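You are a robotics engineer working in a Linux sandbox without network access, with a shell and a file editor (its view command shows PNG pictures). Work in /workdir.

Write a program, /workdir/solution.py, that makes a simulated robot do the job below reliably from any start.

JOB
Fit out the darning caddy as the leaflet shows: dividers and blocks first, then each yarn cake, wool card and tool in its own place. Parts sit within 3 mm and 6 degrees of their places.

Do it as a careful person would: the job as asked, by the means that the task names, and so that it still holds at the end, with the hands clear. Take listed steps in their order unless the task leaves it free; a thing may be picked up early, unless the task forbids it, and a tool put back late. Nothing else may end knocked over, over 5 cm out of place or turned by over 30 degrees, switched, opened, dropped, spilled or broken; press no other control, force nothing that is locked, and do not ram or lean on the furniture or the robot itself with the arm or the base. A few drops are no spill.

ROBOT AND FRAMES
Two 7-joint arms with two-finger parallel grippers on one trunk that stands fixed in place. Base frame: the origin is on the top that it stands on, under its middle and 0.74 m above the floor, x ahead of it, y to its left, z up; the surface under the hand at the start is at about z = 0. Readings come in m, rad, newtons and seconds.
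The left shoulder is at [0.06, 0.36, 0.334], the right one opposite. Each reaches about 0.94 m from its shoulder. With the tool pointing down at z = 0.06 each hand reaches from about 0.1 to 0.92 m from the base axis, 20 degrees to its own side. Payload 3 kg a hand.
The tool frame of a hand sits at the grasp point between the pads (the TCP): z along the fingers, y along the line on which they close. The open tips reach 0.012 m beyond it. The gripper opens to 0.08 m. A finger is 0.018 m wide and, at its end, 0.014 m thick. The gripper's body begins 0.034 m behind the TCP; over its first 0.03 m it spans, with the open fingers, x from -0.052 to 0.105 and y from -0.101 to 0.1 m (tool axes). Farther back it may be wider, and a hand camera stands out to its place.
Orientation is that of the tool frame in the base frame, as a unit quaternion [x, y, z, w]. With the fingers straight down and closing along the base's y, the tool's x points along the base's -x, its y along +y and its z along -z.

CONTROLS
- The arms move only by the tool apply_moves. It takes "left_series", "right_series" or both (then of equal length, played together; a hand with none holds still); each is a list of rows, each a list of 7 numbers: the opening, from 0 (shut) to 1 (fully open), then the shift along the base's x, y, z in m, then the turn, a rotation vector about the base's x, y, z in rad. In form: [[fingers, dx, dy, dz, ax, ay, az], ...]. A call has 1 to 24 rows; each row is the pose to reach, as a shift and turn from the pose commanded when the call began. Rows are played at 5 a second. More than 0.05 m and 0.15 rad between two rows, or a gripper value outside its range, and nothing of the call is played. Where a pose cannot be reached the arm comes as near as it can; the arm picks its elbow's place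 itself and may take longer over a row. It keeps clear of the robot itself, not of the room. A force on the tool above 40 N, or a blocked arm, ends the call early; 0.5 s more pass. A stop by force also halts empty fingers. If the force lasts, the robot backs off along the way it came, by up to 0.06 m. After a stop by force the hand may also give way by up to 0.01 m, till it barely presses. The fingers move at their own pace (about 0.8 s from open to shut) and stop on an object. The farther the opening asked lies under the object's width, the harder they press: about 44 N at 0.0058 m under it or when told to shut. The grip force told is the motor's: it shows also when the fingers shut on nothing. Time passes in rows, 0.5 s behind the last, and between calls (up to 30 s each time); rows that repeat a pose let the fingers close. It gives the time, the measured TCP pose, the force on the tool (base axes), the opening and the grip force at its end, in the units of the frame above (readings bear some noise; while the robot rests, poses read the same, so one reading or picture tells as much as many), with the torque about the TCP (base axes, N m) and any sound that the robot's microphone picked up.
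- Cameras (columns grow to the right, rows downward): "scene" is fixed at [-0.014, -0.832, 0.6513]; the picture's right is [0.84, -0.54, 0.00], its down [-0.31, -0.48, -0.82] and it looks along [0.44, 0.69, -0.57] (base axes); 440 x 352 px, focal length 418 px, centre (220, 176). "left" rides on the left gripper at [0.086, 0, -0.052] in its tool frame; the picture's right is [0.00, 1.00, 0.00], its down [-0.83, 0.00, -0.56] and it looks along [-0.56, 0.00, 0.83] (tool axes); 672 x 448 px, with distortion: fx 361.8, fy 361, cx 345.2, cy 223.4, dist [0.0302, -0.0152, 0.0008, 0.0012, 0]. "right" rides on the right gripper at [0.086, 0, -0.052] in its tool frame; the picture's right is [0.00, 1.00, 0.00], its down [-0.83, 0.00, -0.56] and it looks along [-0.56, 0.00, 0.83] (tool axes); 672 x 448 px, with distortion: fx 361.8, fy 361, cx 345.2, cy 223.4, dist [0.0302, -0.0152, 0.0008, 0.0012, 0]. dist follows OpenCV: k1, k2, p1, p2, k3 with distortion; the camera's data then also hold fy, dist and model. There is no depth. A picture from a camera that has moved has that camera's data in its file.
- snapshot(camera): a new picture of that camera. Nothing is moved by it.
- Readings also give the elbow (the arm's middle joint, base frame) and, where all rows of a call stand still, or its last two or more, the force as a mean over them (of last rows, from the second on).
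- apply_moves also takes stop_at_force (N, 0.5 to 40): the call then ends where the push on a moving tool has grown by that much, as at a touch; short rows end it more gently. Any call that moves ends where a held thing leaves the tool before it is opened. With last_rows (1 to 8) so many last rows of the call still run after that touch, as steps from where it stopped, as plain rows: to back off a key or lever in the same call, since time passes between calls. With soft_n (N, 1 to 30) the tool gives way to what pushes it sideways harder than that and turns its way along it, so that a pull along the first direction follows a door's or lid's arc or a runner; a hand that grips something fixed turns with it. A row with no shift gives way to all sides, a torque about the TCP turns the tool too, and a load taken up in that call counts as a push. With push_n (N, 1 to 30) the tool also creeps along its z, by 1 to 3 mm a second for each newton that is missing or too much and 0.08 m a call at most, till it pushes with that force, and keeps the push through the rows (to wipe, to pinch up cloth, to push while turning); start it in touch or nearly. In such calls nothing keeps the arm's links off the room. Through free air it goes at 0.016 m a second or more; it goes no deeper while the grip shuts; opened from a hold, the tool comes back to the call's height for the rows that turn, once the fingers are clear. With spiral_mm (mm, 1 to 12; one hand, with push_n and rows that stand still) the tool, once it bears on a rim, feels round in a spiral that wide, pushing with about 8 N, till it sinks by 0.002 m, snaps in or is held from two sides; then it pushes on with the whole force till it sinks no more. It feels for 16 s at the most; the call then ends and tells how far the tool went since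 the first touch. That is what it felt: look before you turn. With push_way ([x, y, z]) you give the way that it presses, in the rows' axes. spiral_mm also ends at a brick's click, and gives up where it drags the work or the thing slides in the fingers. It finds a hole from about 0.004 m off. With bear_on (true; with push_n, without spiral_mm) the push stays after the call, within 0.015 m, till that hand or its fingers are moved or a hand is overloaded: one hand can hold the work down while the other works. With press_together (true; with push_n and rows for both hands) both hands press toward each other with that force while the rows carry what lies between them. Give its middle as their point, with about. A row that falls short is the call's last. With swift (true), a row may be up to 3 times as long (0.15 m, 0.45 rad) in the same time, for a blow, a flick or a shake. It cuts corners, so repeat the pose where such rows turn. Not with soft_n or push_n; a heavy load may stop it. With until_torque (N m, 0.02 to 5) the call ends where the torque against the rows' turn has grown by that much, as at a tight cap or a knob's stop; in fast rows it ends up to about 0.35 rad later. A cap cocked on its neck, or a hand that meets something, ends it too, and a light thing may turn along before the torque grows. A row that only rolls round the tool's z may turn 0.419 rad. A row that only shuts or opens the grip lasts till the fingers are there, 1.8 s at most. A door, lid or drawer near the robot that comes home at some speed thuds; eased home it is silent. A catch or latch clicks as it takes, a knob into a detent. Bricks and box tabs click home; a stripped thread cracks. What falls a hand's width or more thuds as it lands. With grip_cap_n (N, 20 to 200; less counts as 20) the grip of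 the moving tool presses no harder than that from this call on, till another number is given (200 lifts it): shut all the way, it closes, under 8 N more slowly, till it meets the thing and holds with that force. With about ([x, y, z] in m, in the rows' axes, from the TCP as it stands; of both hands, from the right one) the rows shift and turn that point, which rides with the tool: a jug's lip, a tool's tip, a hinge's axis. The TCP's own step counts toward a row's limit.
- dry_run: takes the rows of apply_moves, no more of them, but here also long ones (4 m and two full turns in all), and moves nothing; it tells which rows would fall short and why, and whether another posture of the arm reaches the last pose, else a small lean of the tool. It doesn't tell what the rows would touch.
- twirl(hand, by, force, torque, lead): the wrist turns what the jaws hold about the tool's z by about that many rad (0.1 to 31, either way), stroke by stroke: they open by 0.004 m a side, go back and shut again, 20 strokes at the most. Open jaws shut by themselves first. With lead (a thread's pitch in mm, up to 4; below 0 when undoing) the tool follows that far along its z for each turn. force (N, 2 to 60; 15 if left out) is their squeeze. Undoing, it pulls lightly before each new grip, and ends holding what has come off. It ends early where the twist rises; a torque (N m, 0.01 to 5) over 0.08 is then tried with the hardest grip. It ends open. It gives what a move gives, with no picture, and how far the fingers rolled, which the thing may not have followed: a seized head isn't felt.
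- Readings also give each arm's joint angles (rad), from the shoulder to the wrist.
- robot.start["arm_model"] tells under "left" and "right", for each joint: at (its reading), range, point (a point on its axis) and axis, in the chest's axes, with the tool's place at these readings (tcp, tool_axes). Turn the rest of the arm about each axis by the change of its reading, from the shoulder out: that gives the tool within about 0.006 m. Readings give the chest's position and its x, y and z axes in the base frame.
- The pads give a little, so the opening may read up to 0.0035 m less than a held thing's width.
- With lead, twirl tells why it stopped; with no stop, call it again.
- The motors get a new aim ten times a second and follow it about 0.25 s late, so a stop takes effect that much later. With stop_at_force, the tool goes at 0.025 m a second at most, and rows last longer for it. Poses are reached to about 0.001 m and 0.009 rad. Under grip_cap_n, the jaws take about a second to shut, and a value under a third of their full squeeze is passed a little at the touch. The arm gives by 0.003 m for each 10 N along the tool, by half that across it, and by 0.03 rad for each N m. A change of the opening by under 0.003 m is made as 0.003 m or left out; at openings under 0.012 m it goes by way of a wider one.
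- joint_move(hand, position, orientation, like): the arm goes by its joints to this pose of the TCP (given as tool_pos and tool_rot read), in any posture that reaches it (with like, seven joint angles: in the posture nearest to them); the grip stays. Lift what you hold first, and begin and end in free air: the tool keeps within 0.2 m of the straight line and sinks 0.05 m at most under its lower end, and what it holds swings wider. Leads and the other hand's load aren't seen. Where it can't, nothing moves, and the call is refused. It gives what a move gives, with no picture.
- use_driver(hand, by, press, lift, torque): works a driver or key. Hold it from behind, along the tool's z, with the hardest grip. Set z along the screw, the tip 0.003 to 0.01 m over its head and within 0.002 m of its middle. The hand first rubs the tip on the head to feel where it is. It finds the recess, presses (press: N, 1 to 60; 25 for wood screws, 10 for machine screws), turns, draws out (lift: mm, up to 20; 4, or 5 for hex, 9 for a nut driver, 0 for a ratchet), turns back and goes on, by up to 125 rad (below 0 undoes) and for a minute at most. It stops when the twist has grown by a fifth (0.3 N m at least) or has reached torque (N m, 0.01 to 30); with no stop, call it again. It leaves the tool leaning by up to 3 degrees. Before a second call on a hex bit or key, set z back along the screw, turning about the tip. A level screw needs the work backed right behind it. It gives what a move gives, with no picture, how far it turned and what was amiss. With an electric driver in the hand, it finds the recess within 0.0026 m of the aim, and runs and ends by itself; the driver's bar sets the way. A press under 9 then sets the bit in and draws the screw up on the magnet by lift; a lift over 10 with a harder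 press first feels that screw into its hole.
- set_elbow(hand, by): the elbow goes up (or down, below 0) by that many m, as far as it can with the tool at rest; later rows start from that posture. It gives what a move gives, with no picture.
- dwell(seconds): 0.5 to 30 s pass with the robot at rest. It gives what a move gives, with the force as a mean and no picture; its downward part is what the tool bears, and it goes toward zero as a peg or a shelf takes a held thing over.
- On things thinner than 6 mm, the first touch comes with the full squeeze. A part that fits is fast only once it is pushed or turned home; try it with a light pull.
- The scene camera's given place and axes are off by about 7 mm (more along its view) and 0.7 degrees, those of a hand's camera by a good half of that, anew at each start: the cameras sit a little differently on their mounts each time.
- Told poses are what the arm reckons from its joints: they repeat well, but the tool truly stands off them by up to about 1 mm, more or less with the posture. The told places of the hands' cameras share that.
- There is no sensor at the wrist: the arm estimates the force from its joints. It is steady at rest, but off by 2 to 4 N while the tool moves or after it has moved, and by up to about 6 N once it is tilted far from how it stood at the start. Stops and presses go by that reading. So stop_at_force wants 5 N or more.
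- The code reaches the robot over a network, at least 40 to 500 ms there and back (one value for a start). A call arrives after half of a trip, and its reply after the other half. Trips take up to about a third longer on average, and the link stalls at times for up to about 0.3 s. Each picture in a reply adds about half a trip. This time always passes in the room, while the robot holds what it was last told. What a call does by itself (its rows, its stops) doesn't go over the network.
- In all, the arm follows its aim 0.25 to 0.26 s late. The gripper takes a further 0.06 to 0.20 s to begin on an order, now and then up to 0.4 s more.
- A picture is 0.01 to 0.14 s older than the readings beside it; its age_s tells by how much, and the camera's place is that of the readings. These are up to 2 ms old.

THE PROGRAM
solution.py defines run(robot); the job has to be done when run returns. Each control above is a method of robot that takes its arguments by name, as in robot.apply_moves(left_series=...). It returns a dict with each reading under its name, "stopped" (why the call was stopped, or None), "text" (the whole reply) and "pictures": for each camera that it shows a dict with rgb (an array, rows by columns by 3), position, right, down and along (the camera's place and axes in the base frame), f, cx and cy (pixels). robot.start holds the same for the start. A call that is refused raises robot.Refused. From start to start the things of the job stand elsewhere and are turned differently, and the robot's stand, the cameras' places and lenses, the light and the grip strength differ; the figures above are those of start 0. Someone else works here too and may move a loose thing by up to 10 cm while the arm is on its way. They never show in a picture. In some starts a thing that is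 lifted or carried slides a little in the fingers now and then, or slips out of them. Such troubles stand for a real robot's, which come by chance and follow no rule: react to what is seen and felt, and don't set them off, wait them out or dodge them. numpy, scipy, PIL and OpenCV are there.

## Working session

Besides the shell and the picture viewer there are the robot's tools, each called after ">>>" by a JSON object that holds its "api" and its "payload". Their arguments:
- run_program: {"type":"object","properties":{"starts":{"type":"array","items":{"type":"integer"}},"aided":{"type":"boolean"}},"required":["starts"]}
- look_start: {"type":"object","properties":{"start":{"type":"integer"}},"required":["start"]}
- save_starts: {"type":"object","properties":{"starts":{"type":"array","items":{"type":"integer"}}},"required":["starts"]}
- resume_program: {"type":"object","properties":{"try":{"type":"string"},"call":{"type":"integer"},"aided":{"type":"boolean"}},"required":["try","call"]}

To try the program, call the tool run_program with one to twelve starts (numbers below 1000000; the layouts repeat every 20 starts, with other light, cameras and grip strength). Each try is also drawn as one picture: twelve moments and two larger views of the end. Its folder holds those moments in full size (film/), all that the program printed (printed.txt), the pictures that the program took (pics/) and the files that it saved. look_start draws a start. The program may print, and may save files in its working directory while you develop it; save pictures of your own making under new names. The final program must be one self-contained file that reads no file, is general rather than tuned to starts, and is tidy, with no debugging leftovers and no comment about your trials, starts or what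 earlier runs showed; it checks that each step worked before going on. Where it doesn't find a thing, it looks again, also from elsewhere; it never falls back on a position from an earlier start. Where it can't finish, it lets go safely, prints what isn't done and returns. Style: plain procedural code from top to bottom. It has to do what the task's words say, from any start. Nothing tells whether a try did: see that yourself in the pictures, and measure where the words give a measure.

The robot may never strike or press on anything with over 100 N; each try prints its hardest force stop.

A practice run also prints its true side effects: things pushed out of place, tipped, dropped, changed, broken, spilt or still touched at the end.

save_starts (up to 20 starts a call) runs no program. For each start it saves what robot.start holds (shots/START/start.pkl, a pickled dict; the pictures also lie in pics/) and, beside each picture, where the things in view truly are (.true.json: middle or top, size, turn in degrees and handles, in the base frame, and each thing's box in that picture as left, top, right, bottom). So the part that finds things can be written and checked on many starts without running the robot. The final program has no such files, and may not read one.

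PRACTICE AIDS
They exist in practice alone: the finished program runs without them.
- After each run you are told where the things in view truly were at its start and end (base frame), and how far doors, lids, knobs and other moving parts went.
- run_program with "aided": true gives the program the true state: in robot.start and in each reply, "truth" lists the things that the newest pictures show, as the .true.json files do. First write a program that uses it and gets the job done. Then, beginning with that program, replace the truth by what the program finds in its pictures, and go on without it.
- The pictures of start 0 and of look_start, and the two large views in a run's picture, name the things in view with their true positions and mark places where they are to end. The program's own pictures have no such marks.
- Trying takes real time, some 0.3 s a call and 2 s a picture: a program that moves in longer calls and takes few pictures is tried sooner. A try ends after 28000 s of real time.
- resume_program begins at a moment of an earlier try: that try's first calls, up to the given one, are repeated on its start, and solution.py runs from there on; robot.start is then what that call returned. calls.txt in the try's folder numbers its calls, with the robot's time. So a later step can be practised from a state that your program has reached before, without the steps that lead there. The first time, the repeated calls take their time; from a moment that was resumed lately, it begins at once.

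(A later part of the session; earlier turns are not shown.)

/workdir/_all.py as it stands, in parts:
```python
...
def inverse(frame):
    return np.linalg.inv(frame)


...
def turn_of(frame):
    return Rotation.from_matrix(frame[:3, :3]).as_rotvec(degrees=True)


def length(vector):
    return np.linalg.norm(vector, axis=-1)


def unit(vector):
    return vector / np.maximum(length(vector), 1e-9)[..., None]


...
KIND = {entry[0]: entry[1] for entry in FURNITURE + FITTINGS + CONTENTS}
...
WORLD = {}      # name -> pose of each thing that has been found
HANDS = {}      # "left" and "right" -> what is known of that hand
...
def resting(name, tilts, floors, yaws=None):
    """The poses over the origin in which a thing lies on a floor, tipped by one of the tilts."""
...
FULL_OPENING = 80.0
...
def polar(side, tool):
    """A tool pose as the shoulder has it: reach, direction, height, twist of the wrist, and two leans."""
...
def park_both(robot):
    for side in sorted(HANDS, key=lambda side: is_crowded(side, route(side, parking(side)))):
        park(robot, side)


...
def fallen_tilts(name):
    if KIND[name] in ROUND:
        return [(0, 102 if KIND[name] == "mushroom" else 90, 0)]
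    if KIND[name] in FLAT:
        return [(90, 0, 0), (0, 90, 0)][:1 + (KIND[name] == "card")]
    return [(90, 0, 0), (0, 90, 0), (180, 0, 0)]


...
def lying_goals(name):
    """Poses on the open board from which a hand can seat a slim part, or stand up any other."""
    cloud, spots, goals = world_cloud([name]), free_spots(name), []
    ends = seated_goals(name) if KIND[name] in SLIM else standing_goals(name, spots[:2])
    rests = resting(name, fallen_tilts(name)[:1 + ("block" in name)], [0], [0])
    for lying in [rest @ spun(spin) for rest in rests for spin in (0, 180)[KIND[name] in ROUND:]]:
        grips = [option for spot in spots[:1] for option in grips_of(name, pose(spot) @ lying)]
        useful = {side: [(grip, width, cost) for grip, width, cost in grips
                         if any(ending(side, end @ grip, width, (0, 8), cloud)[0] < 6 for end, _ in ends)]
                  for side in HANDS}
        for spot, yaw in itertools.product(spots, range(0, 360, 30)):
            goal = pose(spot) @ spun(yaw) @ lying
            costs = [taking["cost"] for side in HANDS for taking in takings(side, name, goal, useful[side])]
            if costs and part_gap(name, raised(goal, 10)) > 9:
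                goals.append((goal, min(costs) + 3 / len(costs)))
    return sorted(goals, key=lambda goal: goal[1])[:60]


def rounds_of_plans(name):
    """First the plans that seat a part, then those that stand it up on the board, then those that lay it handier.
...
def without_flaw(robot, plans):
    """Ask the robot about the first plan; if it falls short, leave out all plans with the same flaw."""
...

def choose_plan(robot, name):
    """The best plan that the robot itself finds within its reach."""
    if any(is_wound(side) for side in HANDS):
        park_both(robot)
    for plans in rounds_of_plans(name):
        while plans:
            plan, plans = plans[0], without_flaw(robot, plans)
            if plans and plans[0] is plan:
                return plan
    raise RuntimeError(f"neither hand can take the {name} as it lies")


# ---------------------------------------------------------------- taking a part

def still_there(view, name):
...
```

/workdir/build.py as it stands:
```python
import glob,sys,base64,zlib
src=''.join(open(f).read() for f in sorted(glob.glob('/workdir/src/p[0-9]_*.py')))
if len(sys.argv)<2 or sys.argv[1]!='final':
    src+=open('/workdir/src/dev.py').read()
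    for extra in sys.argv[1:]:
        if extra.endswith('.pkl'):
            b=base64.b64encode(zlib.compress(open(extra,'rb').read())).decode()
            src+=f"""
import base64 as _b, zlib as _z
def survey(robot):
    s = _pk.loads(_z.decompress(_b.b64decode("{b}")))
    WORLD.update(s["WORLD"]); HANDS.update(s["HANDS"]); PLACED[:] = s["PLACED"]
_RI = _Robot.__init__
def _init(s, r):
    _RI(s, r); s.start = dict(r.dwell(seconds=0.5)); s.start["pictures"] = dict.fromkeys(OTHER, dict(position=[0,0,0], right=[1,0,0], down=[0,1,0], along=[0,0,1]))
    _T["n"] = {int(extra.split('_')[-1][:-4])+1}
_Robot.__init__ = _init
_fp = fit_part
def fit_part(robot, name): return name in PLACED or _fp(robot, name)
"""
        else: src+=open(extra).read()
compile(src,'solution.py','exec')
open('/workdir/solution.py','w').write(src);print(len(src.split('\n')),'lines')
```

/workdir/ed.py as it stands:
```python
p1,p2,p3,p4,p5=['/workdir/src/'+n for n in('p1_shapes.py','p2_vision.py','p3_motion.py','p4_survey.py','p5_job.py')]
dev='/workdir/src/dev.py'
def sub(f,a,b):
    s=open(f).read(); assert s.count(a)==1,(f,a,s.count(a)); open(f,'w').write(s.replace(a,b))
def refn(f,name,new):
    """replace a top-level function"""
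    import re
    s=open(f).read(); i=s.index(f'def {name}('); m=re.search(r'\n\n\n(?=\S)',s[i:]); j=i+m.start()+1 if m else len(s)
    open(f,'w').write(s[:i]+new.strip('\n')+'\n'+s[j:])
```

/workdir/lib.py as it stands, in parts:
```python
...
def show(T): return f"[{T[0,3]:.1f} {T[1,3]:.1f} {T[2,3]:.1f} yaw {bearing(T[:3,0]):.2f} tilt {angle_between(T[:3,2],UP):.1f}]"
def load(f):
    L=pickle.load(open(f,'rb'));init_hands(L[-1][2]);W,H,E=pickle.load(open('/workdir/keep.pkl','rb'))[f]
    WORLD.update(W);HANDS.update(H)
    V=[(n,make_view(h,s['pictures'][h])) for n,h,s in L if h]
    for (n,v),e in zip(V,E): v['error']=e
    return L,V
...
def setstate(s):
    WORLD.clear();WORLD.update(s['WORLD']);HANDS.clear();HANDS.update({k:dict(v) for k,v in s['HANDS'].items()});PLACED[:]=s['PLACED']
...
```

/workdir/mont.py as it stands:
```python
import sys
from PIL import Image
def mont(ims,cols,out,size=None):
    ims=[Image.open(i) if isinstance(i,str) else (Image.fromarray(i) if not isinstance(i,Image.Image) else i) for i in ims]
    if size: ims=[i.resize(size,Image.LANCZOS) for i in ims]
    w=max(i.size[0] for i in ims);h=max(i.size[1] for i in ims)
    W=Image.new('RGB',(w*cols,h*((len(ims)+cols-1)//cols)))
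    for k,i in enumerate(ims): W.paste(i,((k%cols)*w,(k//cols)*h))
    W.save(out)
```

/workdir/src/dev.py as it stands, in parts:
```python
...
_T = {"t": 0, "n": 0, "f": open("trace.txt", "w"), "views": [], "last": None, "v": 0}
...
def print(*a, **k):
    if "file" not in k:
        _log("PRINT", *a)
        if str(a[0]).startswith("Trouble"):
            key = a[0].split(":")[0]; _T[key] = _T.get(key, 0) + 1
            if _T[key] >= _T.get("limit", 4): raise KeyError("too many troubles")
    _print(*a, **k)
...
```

```bash
cd /workdir && python3 - <<'EOF'
from ed import *
sub(p5,'''    rests = resting(name, fallen_tilts(name)[:1 + ("block" in name)], [0], [0])
''','''    on_edge = "block" in name or KIND[name] == "card" and abs(WORLD[name][2, 0]) > 0.7
    rests = resting(name, fallen_tilts(name)[:1 + on_edge], [0], [0])
''')
refn(p5,'choose_plan','''
def choose_plan(robot, name):
    """The best plan that the robot itself finds within its reach, if need be with its arms unwound."""
    for options in filter(None, rounds_of_plans(name)):
        for unwind in (any(is_wound(side) for side in HANDS), True):
            if unwind:
                park_both(robot)
            plans = options
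            while plans:
                plan, plans = plans[0], without_flaw(robot, plans)
                if plans and plans[0] is plan:
                    return plan
    raise RuntimeError(f"neither hand can take the {name} as it lies")
''')
EOF
cat > t8.py <<'EOF'
from lib import *
name='green card'
for f in ('runs/031_start136/state_464.pkl',):
    setstate(pickle.load(open(f,'rb'))); t=time.process_time()
    R=list(rounds_of_plans(name)); print([len(p) for p in R],time.process_time()-t)
    for p in R[-1][:5]: print(p['side'],p['cost'],p['width'],p['grip'][:3,3],show(p['goal']),p['goal'][:3,0],polar(p['side'],p['start']@p['grip']))
EOF
python3 t8.py; sed -n 460,466p runs/031_start136/calls.txt; sed -n 498,501p runs/031_start131/calls.txt
```

```text
[0, 1495] 61.28405862900001
right 1.278971438557278 62 [ 8.55 -0.   31.  ] [505.8 5.4 31.0 yaw 26.57 tilt 90.0] [0. 0. 1.] [488.77  34.8   39.57 100.59  -0.01  19.98]
left 1.3633523183317233 62 [ 8.55 -0.   31.  ] [430.3 361.2 31.0 yaw 56.57 tilt 90.0] [0. 0. 1.] [596.37 -47.7   39.57 -86.92  -0.01  19.98]
left 1.367928064754325 62 [ 8.55 -0.   31.  ] [536.3 361.2 31.0 yaw -3.43 tilt 90.0] [ 0. -0.  1.] [596.37 -47.7   39.57 -86.92  -0.01  19.98]
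left 1.3751540106318632 62 [ 8.55 -0.   31.  ] [445.8 365.3 31.0 yaw 26.57 tilt 90.0] [0. 0. 1.] [596.37 -47.7   39.57 -86.92  -0.01  19.98]
left 1.3766556507842136 62 [ 8.55 -0.   31.  ] [490.8 305.4 31.0 yaw 26.57 tilt 90.0] [0. 0. 1.] [596.37 -47.7   39.57 -86.92  -0.01  19.98]
460 806.9 s snapshot
461 807.1 s dry_run
462 810.8 s apply_moves
463 812.4 s dwell
464 812.5 s snapshot
465 845.4 s apply_moves
466 847.0 s dwell
498 993.7 s apply_moves
499 995.5 s dwell
500 995.7 s snapshot
501 1031.1 s apply_moves
```

```bash
cd /workdir && python3 build.py runs/031_start136/state_464.pkl
```

```text
2126 lines
```

>>> {"api": "resume_program", "payload": {"try": "031_start136", "call": 464, "aided": true}}

```text
start 136: the program ran to its end; ended at 1772 s after 499 calls; force stops 1, the hardest at 40 N; side effects: none; picture: runs/032_start136/film.png
truly, at the start (base frame, m): long divider middle [0.378, 0.31, 0.039], turned -90.0 degrees; short divider middle [0.34, 0.31, 0.038], turned -90.0 degrees; short divider middle [0.302, 0.31, 0.038], turned -90.0 degrees; yarn cake middle [0.559, 0.323, 0.033], turned 80.0 degrees; yarn cake middle [0.506, 0.41, 0.033], turned -132.0 degrees; yarn cake middle [0.421, 0.166, 0.033], turned 116.0 degrees; slotted block middle [0.502, 0.228, 0.031], turned 170.0 degrees; drilled block middle [0.508, -0.082, 0.031], turned 25.0 degrees; small darning mushroom middle [0.384, -0.426, 0.051], turned 1.0 degrees; darning wool card middle [0.473, -0.301, 0.044], turned -90.0 degrees; darning wool card middle [0.473, -0.169, 0.044], turned -90.0 degrees; darning wool card middle [0.473, -0.235, 0.044], turned -90.0 degrees; short loom pick middle [0.345, -0.286, 0.058], turned -90.0 degrees; short crochet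 hook middle [0.345, -0.154, 0.058], turned -90.0 degrees; latch hook middle [0.345, -0.242, 0.058], turned -90.0 degrees; needle case middle [0.345, -0.198, 0.05], turned -90.0 degrees
truly, at the end (base frame, m): long divider middle [0.355, 0.02, 0.043], turned -90.0 degrees; short divider middle [0.355, 0.05, 0.042], turned 180.0 degrees; short divider middle [0.355, -0.01, 0.042], turned 180.0 degrees; yarn cake middle [0.387, 0.079, 0.041], turned -17.0 degrees; yarn cake middle [0.388, 0.02, 0.041], turned 93.0 degrees; yarn cake middle [0.386, -0.04, 0.041], turned 154.0 degrees; slotted block middle [0.323, 0.08, 0.039], turned 90.0 degrees; drilled block middle [0.323, -0.039, 0.039], turned -91.0 degrees; small darning mushroom middle [0.323, 0.02, 0.059], turned 171.0 degrees; darning wool card middle [0.303, 0.079, 0.072], turned -90.0 degrees; darning wool card middle [0.324, 0.08, 0.072], turned -90.0 degrees; darning wool card middle [0.341, 0.081, 0.072], turned -91.0 degrees; short loom pick middle [0.338, -0.053, 0.08], turned -91.0 degrees; short crochet hook middle [0.31, -0.026, 0.08], turned -89.0 degrees; latch hook middle [0.31, -0.052, 0.08], turned -91.0 degrees; needle case middle [0.338, -0.026, 0.072], turned -91.0 degrees
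Trouble with the green card: it found no way there; nothing moved.
Trouble with the green card: the green card slipped out of the fingers.
Trouble with the green card: the right hand was stopped: stopped in row 1 (right hand): the force on the tool passed its limit at 40 N (the readings are from after the stop); the commanded pose is now the measured one.
All parts are in their places.
```

```bash
cd /workdir && python3 build.py runs/031_start131/state_500.pkl
```

```text
2126 lines
```

>>> {"api": "resume_program", "payload": {"try": "031_start131", "call": 500, "aided": true}}

```text
start 131: the program ran to its end; ended at 1454 s after 163 calls; force stops 0; side effects: none; picture: runs/033_start131/film.png
truly, at the start (base frame, m): long divider middle [0.378, 0.36, 0.039], turned -90.0 degrees; short divider middle [0.34, 0.36, 0.038], turned -90.0 degrees; short divider middle [0.302, 0.36, 0.038], turned -90.0 degrees; yarn cake middle [0.481, 0.489, 0.033], turned -55.0 degrees; yarn cake middle [0.561, 0.387, 0.033], turned 32.0 degrees; yarn cake middle [0.533, 0.232, 0.033], turned 31.0 degrees; slotted block middle [0.526, 0.146, 0.031], turned 35.0 degrees; drilled block middle [0.527, 0.037, 0.031], turned 74.0 degrees; small darning mushroom middle [0.46, -0.37, 0.051], turned 85.0 degrees; darning wool card middle [0.474, -0.251, 0.044], turned -90.0 degrees; darning wool card middle [0.474, -0.119, 0.044], turned -90.0 degrees; darning wool card middle [0.474, -0.185, 0.044], turned -90.0 degrees; short loom pick middle [0.345, -0.236, 0.058], turned -90.0 degrees; short crochet hook middle [0.345, -0.104, 0.058], turned -90.0 degrees; latch hook middle [0.345, -0.192, 0.058], turned -90.0 degrees; needle case middle [0.345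, -0.148, 0.05], turned -90.0 degrees
truly, at the end (base frame, m): long divider middle [0.355, 0.07, 0.043], turned -90.0 degrees; short divider middle [0.355, 0.04, 0.042], turned 180.0 degrees; short divider middle [0.355, 0.1, 0.042], turned 180.0 degrees; yarn cake middle [0.387, 0.13, 0.041], turned -176.0 degrees; yarn cake middle [0.387, 0.07, 0.041], turned 62.0 degrees; yarn cake middle [0.387, 0.011, 0.041], turned 60.0 degrees; slotted block middle [0.324, 0.13, 0.039], turned 90.0 degrees; drilled block middle [0.323, 0.01, 0.039], turned -90.0 degrees; small darning mushroom middle [0.324, 0.07, 0.059], turned -145.0 degrees; darning wool card middle [0.474, -0.251, 0.044], turned -90.0 degrees; darning wool card middle [0.475, -0.119, 0.044], turned -90.0 degrees; darning wool card middle [0.408, -0.208, 0.012], turned -169.0 degrees; short loom pick middle [0.345, -0.236, 0.058], turned -90.0 degrees; short crochet hook middle [0.345, -0.104, 0.058], turned -90.0 degrees; latch hook middle [0.345, -0.192, 0.058], turned -90.0 degrees; needle case middle [0.345, -0.148, 0.05], turned -90.0 degrees
Trouble with the green card: neither hand can take the green card as it lies.
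Trouble with the green card: neither hand can take the green card as it lies.
Trouble with the green card: neither hand can take the green card as it lies.
ble with the {name}: {error}.")
    ~~~~~^^^^^^^^^^^^^^^^^^^^^^^^^^^^^^^^^^^^^^
  File "solution.py", line 2089, in print
    if _T[key] >= _T.get("limit", 4): raise KeyError("too many troubles")
                                      ^^^^^^^^^^^^^^^^^^^^^^^^^^^^^^^^^^^
KeyError: 'too many troubles'
```

```bash
cd /workdir; awk '/PART green/{f=1} /DONE green/{f=0} f' runs/032_start136/trace.txt | cut -c1-330 | head -70; echo; head -24 runs/033_start131/trace.txt | cut -c1-300
```

```text
[465 0s] PART green card
[467 0s] PLAN green card [461.6 -112.1 31.0 yaw -38.5 tilt 90.0] right cost 1.3 open 80.0 rel 76.0 drop 0 final False grip [8.6, -0.0, 31.0] pitch 90 take [489.0, 35.0, 40.0, 101.0, -0.0, 20.0] leave [557.0, 37.0, 40.0, -82.0, -0.0, 20.0]
[470 847s]   still green card True [461.5 -112.3 30.9 yaw 108.8 tilt 90.1] v0 s=0.62
[475 857s]   took op 61.6
[479 866s]   grasp v1 s=0.55 moved [4.1, -1.6, 1.4] [-0.2, 0.0, 0.2]
[481 871s]   reply apply_moves stopped in row 13 (right hand): the force on the tool changed by as much as was asked; the commanded pose now lies on the row's line, as far along as the tool got
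[497 891s]   find green card True [504.9 5.2 31.0 yaw -67.0 tilt 90.0] 0.70 v 2 3
[497 891s] NOTE confirm green card True [505.0, -26.0, 31.0] tilt 90 
[499 891s] PLAN green card [505.4 -56.8 31.0 yaw 113.0 tilt 90.0] right cost 0.7 open 80.0 rel 76.0 drop 0 final False grip [6.2, 0.0, 31.0] pitch 90 take [557.0, 37.0, 37.0, -81.0, -0.0, -0.0] leave [536.0, 31.0, 37.0, 44.0, 0.0, -0.0]
[503 930s]   still green card True [505.3 -56.5 31.1 yaw 156.6 tilt 90.3] v5 s=0.59
[508 939s]   took op 61.6
[512 947s]   grasp v6 s=0.52 moved [2.9, -0.3, 1.1] [0.5, -0.6, -3.5]
[531 980s]   find green card True [482.6 -80.9 12.3 yaw 120.0 tilt 90.0] 0.78 v 7 3
[531 980s] NOTE confirm green card True [509.0, -65.0, 12.0] tilt 90 
[533 980s] PLAN green card [482.6 -80.9 12.3 yaw 120.0 tilt 90.0] right cost 5.7 open 68.0 rel 58.0 drop 8 final True grip [0.0, 13.6, 54.0] pitch 70 take [560.0, 33.0, 26.0, -48.0, -0.0, 20.0] leave [515.0, 59.0, 93.0, -103.0, -0.0, -70.0]
[537 998s]   still green card True [482.0 -80.7 12.7 yaw 119.8 tilt 90.3] v10 s=0.66
[540 1004s]   reply apply_moves stopped in row 7 (right hand): the force on the tool changed by as much as was asked; the commanded pose now lies on the row's line, as far along as the tool got
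[542 1008s]   took op 42.9
[542 1008s]   rim 20
[544 1014s]   reply apply_moves right hand out of reach, approached as far as the arm can: row 3 (row 3: the arm would meet the robot's body; short by 0.008 m and 0.052 rad)
[544 1014s] NOTE both [[-0.2, -0.6, -0.5], [2.4, 0.9, -1.4]]
[547 1024s] PRINT Trouble with the green card: it found no way there; nothing moved.
[548 1027s]   reply apply_moves heard: thud | stopped in row 12 (right hand): the held thing left the tool; the commanded pose is now the measured one
[548 1027s] PRINT Trouble with the green card: the green card slipped out of the fingers.
[575 1070s]   find green card True [431.9 -442.2 13.4 yaw -1.6 tilt 4.3] 0.31 v 11 8
[575 1070s]   find green card True [407.4 -470.5 3.3 yaw 88.9 tilt 90.0] 0.71 v 11 8
[587 1115s]   find green card True [407.2 -470.8 3.3 yaw 88.7 tilt 90.0] 0.75 v 19 3
[587 1115s] NOTE confirm green card True [438.0, -472.0, 3.0] tilt 90 
[587 1115s] NOTE again green card True [438.0, -472.0, 3.0] tilt 90 
[587 1115s] NOTE both [[-0.2, -0.6, -0.5], [2.3, 0.2, -2.5]]
[591 1140s]   joints [[-0.2, -0.6, -0.5], [-0.4, -0.5, -0.3]]
[593 1140s]   reply dry_run right hand would fall short: row 20 (row 20: the arm would meet the robot's body; short by 0.024 m and 0.0 rad; no clear posture reaches the last pose from here; it does with the tool turned by [-0.175, 0.0, -0.209] rad about the base axes)
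[595 1140s]   reply dry_run right hand would fall short: row 16, 17, 18, 19, 20 (row 16: joint 2, 7 at its end (1 is at the shoulder); short by 0.031 m and 1.012 rad; another posture of the arm reaches the last pose)
[597 1140s]   reply dry_run right hand would fall short: row 16, 17, 18, 19, 20 (row 16: the arm would meet the robot's body; short by 0.01 m and 0.017 rad; no clear posture reaches the last pose from here; it does with the tool turned by [0.07, -0.192, 0.175] rad about the base axes)
[598 1140s]   reply dry_run right hand would fall short: row 8 (row 8: joint 2, 7 at its end (1 is at the shoulder); short by 0.01 m and 0.017 rad; another posture of the arm reaches the last pose)
[598 1140s] NOTE both [[-0.2, -0.6, -0.5], [-0.4, -0.5, -0.3]]
[600 1143s]   joints [[-0.2, -0.6, -0.5], [-0.4, -0.5, -0.3]]
[602 1143s]   reply dry_run right hand would fall short: row 20 (row 20: the arm would meet the robot's body; short by 0.024 m and 0.0 rad; no clear posture reaches the last pose from here; it does with the tool turned by [-0.175, 0.0, -0.209] rad about the base axes)
[604 1143s]   reply dry_run right hand would fall short: row 16, 17, 18, 19, 20 (row 16: joint 2, 7 at its end (1 is at the shoulder); short by 0.031 m and 1.012 rad; another posture of the arm reaches the last pose)
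[606 1143s]   reply dry_run right hand would fall short: row 16, 17, 18, 19, 20 (row 16: the arm would meet the robot's body; short by 0.01 m and 0.017 rad; no clear posture reaches the last pose from here; it does with the tool turned by [0.07, -0.192, 0.175] rad about the base axes)
[607 1143s]   reply dry_run right hand would fall short: row 8 (row 8: joint 2, 7 at its end (1 is at the shoulder); short by 0.01 m and 0.017 rad; another posture of the arm reaches the last pose)
[609 1143s]   reply dry_run right hand would fall short: row 16, 17, 18, 19, 20 (row 16: joint 7 at its end (1 is at the shoulder); short by 0.033 m and 1.1 rad; another posture of the arm reaches the last pose)
[611 1143s]   reply dry_run right hand would fall short: row 16, 17, 18, 19, 20 (row 16: joint 7 at its end (1 is at the shoulder); short by 0.031 m and 1.065 rad; another posture of the arm reaches the last pose)
[613 1143s] PLAN green card [407.2 -470.8 3.3 yaw 88.7 tilt 90.0] right cost 4.0 open 80.0 rel 76.0 drop 0 final False grip [-0.0, 12.0, 31.0] pitch 90 take [394.0, -16.0, 15.0, 60.0, -0.0, 5.0] leave [642.0, 58.0, 24.0, -13.0, -0.0, 5.0]
[616 1174s]   still green card True [406.8 -470.4 2.9 yaw 88.8 tilt 90.2] v22 s=0.61
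[619 1180s]   reply apply_moves stopped in row 5 (right hand): the force on the tool changed by as much as was asked; the commanded pose now lies on the row's line, as far along as the tool got
[620 1180s]   reply apply_moves stopped in row 1 (right hand): the force on the tool passed its limit at 40 N (the readings are from after the stop); the commanded pose is now the measured one
[621 1182s] PRINT Trouble with the green card: the right hand was stopped: stopped in row 1 (right hand): the force on the tool passed its limit at 40 N (the readings are from after the stop); the commanded pose is now the measured one.
[649 1230s]   find green card True [431.7 -458.0 13.0 yaw -1.9 tilt 1.2] 0.28 v 23 8
[649 1230s]   find green card True [407.3 -470.6 3.3 yaw 88.8 tilt 90.0] 0.76 v 23 8
[661 1278s]   find green card True [407.1 -470.6 3.3 yaw 88.7 tilt 90.0] 0.74 v 31 3
[661 1278s] NOTE confirm green card True [438.0, -471.0, 3.0] tilt 90 
[661 1278s] NOTE again green card True [438.0, -471.0, 3.0] tilt 90 
[663 1278s]   reply dry_run right hand would fall short: row 20 (row 20: the arm would meet the robot's body; short by 0.022 m and 0.0 rad; no clear posture reaches the last pose from here; it does with the tool turned by [-0.175, 0.0, -0.209] rad about the base axes)
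[665 1278s] PLAN green card [407.1 -470.6 3.3 yaw 88.7 tilt 90.0] right cost 3.8 open 51.0 rel 58.0 drop 0 final True grip [-0.0, 14.2, 54.0] pitch 50 take [416.0, -16.0, 17.0, -31.0, -0.0, 40.0] leave [530.0, 56.0, 93.0, 79.0, 0.0, -50.0]
[669 1301s]   still green card True [406.3 -470.3 3.1 yaw 88.6 tilt 90.3] v34 s=0.65
[672 1307s]   reply apply_moves stopped in row 7 (right hand): the force on the tool changed by as much as was asked; the commanded pose now lies on the row's line, as far along as the tool got
[674 1310s]   took op 42.9
[674 1310s]   rim 20
[679 1323s]   caddy check 0.68
[679 1323s]   find caddy True [232.0 -102.5 8.7 yaw 7.0 tilt 0.1] 0.34 v 35 1
[679 1323s]   caddy check 0.35
[685 1335s]   watcher [390.0, 258.0, 258.0] [-43.0, 1.0, -24.0]
[687 1335s]   grasp v37 s=0.72 moved [3.3, 1.8, 0.6] [0.4, -0.9, 0.9]
[687 1335s]   meas v37 s=0.72 dx=3.66 dy=[1.27, 1.92] z=[41.6, 42.5] tilt=1.4 F=[0.7, -0.4, 1.7] lag=[0.1, -0.1, -0.1] op=42.9 cad=[354.6, 18.0, 8.8],-0.09 gr=[-2.4, 13.0, 53.3]
[692 1341s]   meas v39 s=0.71 dx=-0.44 dy=[-0.3, -0.09] z=[23.1, 23.0] tilt=0.4 F=[0.5, -1.4, 1.9] lag=[0.5, -0.1, -0.3] op=42.9 cad=[354.5, 18.0, 8.9],-0.21 gr=[-2.4, 12.9, 53.4]
[696 1346s]   meas v41 s=0.66 dx=-0.16 dy=[0.05, 0.2] z=[16.9, 16.8] tilt=0.4 F=[0.2, -0.9, 1.9] lag=[0.3, -0.3, -0.2] op=42.9 cad=[354.5, 18.2, 9.2],-0.20 gr=[-2.3, 12.5, 53.4]
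[697 1350s]   sunk True 0 -0.0 F [-0.1, -1.4, 2.2]
[703 1356s]   meas v43 s=0.67 dx=0.56 dy=[0.86, 0.59] z=[0.2, 0.7] tilt=0.4 F=[0.8, -1.1, -0.5] lag=[-0.1, -0.8, -0.5] op=57.8 cad=[354.6, 18.1, 8.8],-0.04

[501 0s] PART green card
[504 1032s]   reply dry_run left hand would fall short: row 4, 5, 6, 7, 8, 9, 10, 11, 12 (row 4: the arm would meet the robot's body; short by 0.083 m and 1.518 rad; another posture of the arm reaches the last pose)
[505 1032s]   reply dry_run left hand would fall short: row 4, 5, 6, 7, 8, 9, 10, 11, 12 (row 4: joint 7 at its end (1 is at the shoulder); short by 0.082 m and 1.484 rad; another posture of the arm reaches the last pose)
[506 1032s]   reply dry_run right hand would fall short: row 4, 5, 6, 7, 8, 9, 10, 11, 12 (row 4: the arm would meet the robot's body; short by 0.011 m and 0.471 rad; another posture of the arm reaches the last pose)
[507 1032s]   reply dry_run right hand would fall short: row 4, 5, 6, 7, 8, 9, 10, 11, 12 (row 4: the arm would meet the robot's body; short by 0.009 m and 0.384 rad; another posture of the arm reaches the last pose)
[507 1032s] NOTE both [[-0.4, -0.5, -0.4], [-0.2, -0.6, -0.5]]
[509 1036s]   joints [[-0.4, -0.5, -0.4], [-0.2, -0.6, -0.5]]
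[510 1036s]   reply dry_run left hand would fall short: row 4, 5, 6, 7, 8, 9, 10, 11, 12 (row 4: the arm would meet the robot's body; short by 0.083 m and 1.518 rad; another posture of the arm reaches the last pose)
[511 1036s]   reply dry_run left hand would fall short: row 4, 5, 6, 7, 8, 9, 10, 11, 12 (row 4: joint 7 at its end (1 is at the shoulder); short by 0.082 m and 1.484 rad; another posture of the arm reaches the last pose)
[512 1036s]   reply dry_run right hand would fall short: row 4, 5, 6, 7, 8, 9, 10, 11, 12 (row 4: the arm would meet the robot's body; short by 0.011 m and 0.471 rad; another posture of the arm reaches the last pose)
[513 1036s]   reply dry_run right hand would fall short: row 4, 5, 6, 7, 8, 9, 10, 11, 12 (row 4: the arm would meet the robot's body; short by 0.009 m and 0.384 rad; another posture of the arm reaches the last pose)
[513 1036s] PRINT Trouble with the green card: neither hand can take the green card as it lies.
[539 1085s]   find green card True [408.7 -211.3 13.3 yaw 21.7 tilt 4.4] 0.29 v 0 8
[539 1085s]   find green card True [403.8 -178.4 12.4 yaw 10.8 tilt 90.0] 0.69 v 0 8
[551 1133s]   find green card True [404.0 -178.4 12.4 yaw 10.9 tilt 90.1] 0.78 v 8 3
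[551 1133s] NOTE confirm green card True [410.0, -209.0, 12.0] tilt 90 
[551 1133s] NOTE again green card True [410.0, -209.0, 12.0] tilt 90 
[554 1171s]   reply dry_run left hand would fall short: row 4, 5, 6, 7, 8, 9, 10, 11, 12 (row 4: the arm would meet the robot's body; short by 0.083 m and 1.536 rad; another posture of the arm reaches the last pose)
[555 1171s]   reply dry_run left hand would fall short: row 4, 5, 6, 7, 8, 9, 10, 11, 12 (row 4: joint 7 at its end (1 is at the shoulder); short by 0.082 m and 1.536 rad; another posture of the arm reaches the last pose)
[556 1171s]   reply dry_run right hand would fall short: row 4, 5, 6, 7, 8, 9, 10, 11, 12 (row 4: the arm would meet the robot's body; short by 0.011 m and 0.471 rad; another posture of the arm reaches the last pose)
[557 1171s]   reply dry_run right hand would fall short: row 4, 5, 6, 7, 8, 9, 10, 11, 12 (row 4: the arm would meet the robot's body; short by 0.009 m and 0.384 rad; another posture of the arm reaches the last pose)
[557 1171s] NOTE both [[-0.4, -0.5, -0.4], [-0.4, -0.5, -0.4]]
[559 1175s]   joints [[-0.4, -0.5, -0.4], [-0.4, -0.5, -0.4]]
[560 1175s]   reply dry_run left hand would fall short: row 4, 5, 6, 7, 8, 9, 10, 11, 12 (row 4: the arm would meet the robot's body; short by 0.083 m and 1.536 rad; another posture of the arm reaches the last pose)
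```

```bash
cd /workdir && python3 - <<'EOF'
from ed import *
refn(p3,'rows_for','''
def rows_for(side, poses):
    """Poses as rows of a call. Each turn carries on from the one before, also past half a circle."""
    aim, fingers = HANDS[side]["aim"], HANDS[side]["fingers"] / FULL_OPENING
    rows, last = [], np.zeros(3)
    for frame in poses:
        turn = turn_of(frame @ inverse(aim))
        last = min(turn, turn - 360 * unit(turn), key=lambda option: length(option - last))
        rows.append([float(value) for value in (fingers, *(frame[:3, 3] - aim[:3, 3]) / 1000, *np.radians(last))])
    return rows
''')
EOF
cat > one.py <<'EOF'
_fp1 = fit_part
def fit_part(robot, name):
    r = _fp1(robot, name)
    if name == "green card": raise KeyError("enough")
    return r
EOF
python3 build.py runs/031_start131/state_500.pkl one.py
```

```text
2136 lines
```

>>> {"api": "resume_program", "payload": {"try": "031_start131", "call": 500, "aided": true}}

```text
start 131: the program ran to its end; ended at 1187 s after 82 calls; force stops 0; side effects: none; picture: runs/034_start131/film.png
truly, at the start (base frame, m): long divider middle [0.378, 0.36, 0.039], turned -90.0 degrees; short divider middle [0.34, 0.36, 0.038], turned -90.0 degrees; short divider middle [0.302, 0.36, 0.038], turned -90.0 degrees; yarn cake middle [0.481, 0.489, 0.033], turned -55.0 degrees; yarn cake middle [0.561, 0.387, 0.033], turned 32.0 degrees; yarn cake middle [0.533, 0.232, 0.033], turned 31.0 degrees; slotted block middle [0.526, 0.146, 0.031], turned 35.0 degrees; drilled block middle [0.527, 0.037, 0.031], turned 74.0 degrees; small darning mushroom middle [0.46, -0.37, 0.051], turned 85.0 degrees; darning wool card middle [0.474, -0.251, 0.044], turned -90.0 degrees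; darning wool card middle [0.474, -0.119, 0.044], turned -90.0 degrees; darning wool card middle [0.474, -0.185, 0.044], turned -90.0 degrees; short loom pick middle [0.345, -0.236, 0.058], turned -90.0 degrees; short crochet hook middle [0.345, -0.104, 0.058], turned -90.0 degrees; latch hook middle [0.345, -0.192, 0.058], turned -90.0 degrees; needle case middle [0.345, -0.148, 0.05], turned -90.0 degrees
truly, at the end (base frame, m): long divider middle [0.355, 0.07, 0.043], turned -90.0 degrees; short divider middle [0.355, 0.04, 0.042], turned 180.0 degrees; short divider middle [0.355, 0.1, 0.042], turned 180.0 degrees; yarn cake middle [0.387, 0.13, 0.041], turned -176.0 degrees; yarn cake middle [0.387, 0.07, 0.041], turned 62.0 degrees; yarn cake middle [0.387, 0.011, 0.041], turned 60.0 degrees; slotted block middle [0.324, 0.13, 0.039], turned 90.0 degrees; drilled block middle [0.323, 0.01, 0.039], turned -90.0 degrees; small darning mushroom middle [0.324, 0.07, 0.059], turned -145.0 degrees; darning wool card middle [0.474, -0.251, 0.044], turned -90.0 degrees; darning wool card middle [0.344, 0.13, 0.072], turned 90.0 degrees; short loom pick middle [0.345, -0.236, 0.058], turned -90.0 degrees; short crochet hook middle [0.345, -0.104, 0.058], turned -90.0 degrees; latch hook middle [0.345, -0.192, 0.058], turned -90.0 degrees; needle case middle [0.345, -0.148, 0.05], turned -90.0 degrees; darning caddy middle [0.355, 0.07, 0.028], turned -90.0 degrees
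t_all(robot)
    ~~~~~~~^^^^^^^
  File "solution.py", line 2008, in fit_all
    fit_part(robot, name)
    ~~~~~~~~^^^^^^^^^^^^^
  File "solution.py", line 2134, in fit_part
    if name == "green card": raise KeyError("enough")
                             ^^^^^^^^^^^^^^^^^^^^^^^^
KeyError: 'enough'
```

```bash
cd /workdir && cat runs/034_start131/trace.txt | cut -c1-300 | head -50
```

```text
[501 0s] PART green card
[505 1033s] PLAN green card [404.1 -178.2 12.3 yaw 10.9 tilt 90.0] left cost 4.2 open 80.0 rel 76.0 drop 0 final False grip [-0.0, 11.9, 31.0] pitch 90 take [668.0, -58.0, 24.0, -66.0, 0.0, 5.0] leave [364.0, -20.0, 24.0, 5.0, 0.0, 5.0]
[509 1044s]   still green card True [401.5 -177.8 12.7 yaw 10.7 tilt 90.0] v0 s=0.66
[512 1051s]   reply apply_moves stopped in row 7 (left hand): the force on the tool changed by as much as was asked; the commanded pose now lies on the row's line, as far along as the tool got
[514 1055s]   took op 61.1
[517 1062s]   grasp v1 s=0.55 moved [2.9, -0.7, -0.4] [-0.6, -0.5, -1.6]
[520 1071s]   reply apply_moves stopped in row 4 (left hand): the force on the tool changed by as much as was asked; the commanded pose now lies on the row's line, as far along as the tool got
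[536 1096s]   find green card True [375.4 216.5 12.4 yaw 120.5 tilt 90.0] 0.76 v 2 3
[536 1096s] NOTE confirm green card True [402.0, 232.0, 12.0] tilt 90 
[538 1096s] PLAN green card [375.4 216.5 12.4 yaw 120.5 tilt 90.0] left cost 2.8 open 68.0 rel 58.0 drop 0 final True grip [-0.0, 13.8, 54.0] pitch 40 take [380.0, -18.0, 26.0, 93.0, 0.0, 50.0] leave [375.0, -38.0, 96.0, -97.0, 0.0, -40.0]
[542 1119s]   still green card True [375.8 216.6 12.6 yaw 120.5 tilt 89.8] v5 s=0.62
[547 1130s]   took op 43.2
[547 1130s]   rim 20
[552 1144s]   caddy check 0.70
[552 1144s]   find caddy True [266.7 72.4 9.0 yaw -0.0 tilt 0.1] 0.37 v 6 1
[552 1144s]   caddy check 0.37
[555 1148s]   reply dry_run right hand would fall short: row 22, 23, 24 (row 22: the arm would meet the other arm; short by 0.064 m and 0.105 rad; another posture of the arm reaches the last pose)
[556 1148s]   reply dry_run right hand would fall short: row 21, 22, 23, 24 (row 21: the arm would meet the other arm; short by 0.021 m and 0.035 rad; another posture of the arm reaches the last pose)
[560 1158s]   watcher [274.0, 10.0, 223.0] [-45.0, 0.0, -25.0]
[562 1158s]   grasp v8 s=0.53 moved [0.2, 3.6, 1.5] [-0.2, -0.0, -0.3]
[562 1158s]   meas v8 s=0.56 dx=-0.26 dy=[2.54, 2.26] z=[43.2, 42.9] tilt=0.3 F=[-2.7, -0.3, -0.8] lag=[-0.2, 0.5, -0.0] op=43.2 cad=[355.1, 69.5, 9.2],0.14 gr=[-0.1, 11.0, 52.9]
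[567 1165s]   meas v10 s=0.62 dx=0.39 dy=[0.58, 0.61] z=[22.5, 22.5] tilt=0.4 F=[-2.1, 0.4, -1.1] lag=[0.1, 0.5, -0.5] op=43.2 cad=[354.6, 69.7, 9.1],0.14 gr=[-0.1, 11.8, 53.2]
[571 1170s]   meas v12 s=0.62 dx=-0.19 dy=[0.04, 0.13] z=[23.3, 23.4] tilt=0.6 F=[-0.8, 0.2, -0.3] lag=[-0.2, 0.7, 0.1] op=43.2 cad=[354.5, 69.8, 8.9],0.17 gr=[0.2, 12.0, 53.6]
[575 1175s]   meas v14 s=0.55 dx=-0.28 dy=[-0.46, -0.18] z=[16.9, 17.2] tilt=0.6 F=[-0.8, -0.2, -0.5] lag=[-0.3, 0.8, 0.1] op=43.2 cad=[354.5, 69.6, 9.0],0.14 gr=[0.2, 12.0, 53.6]
[576 1179s]   sunk True 0 0.0 F [-0.7, 0.3, 1.1]
[582 1186s]   meas v16 s=0.56 dx=-0.12 dy=[1.17, 1.13] z=[-3.1, -2.9] tilt=3.1 F=[-2.4, -0.3, -1.9] lag=[-0.6, 0.7, -0.1] op=58.1 cad=[355.0, 69.2, 9.2],0.26
[582 1186s] DONE green card cpu 50
[582 1186s] Traceback (most recent call last):
  File "solution.py", line 2099, in run
    _run(_Robot(robot))
    ~~~~^^^^^^^^^^^^^^^
  File "solution.py", line 2021, in run
    fit_all(robot)
    ~~~~~~~^^^^^^^
  File "solution.py", line 2008, in fit_all
    fit_part(robot, name)
    ~~~~~~~~^^^^^^^^^^^^^
  File "solution.py", line 2134, in fit_part
    if name == "green card": raise KeyError("enough")
                             ^^^^^^^^^^^^^^^^^^^^^^^^
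KeyError: 'enough'

[582 1186s] END cpu 50 MB 218
```

```bash
cd /workdir && cat > first5.py <<'EOF'
_T["share"] = {"long divider": 0.8, "short divider": 0.6, "slotted block": 0.5, "drilled block": 0.5}
CONTENTS = []
EOF
python3 build.py drop.py first5.py
```

```text
2147 lines
```

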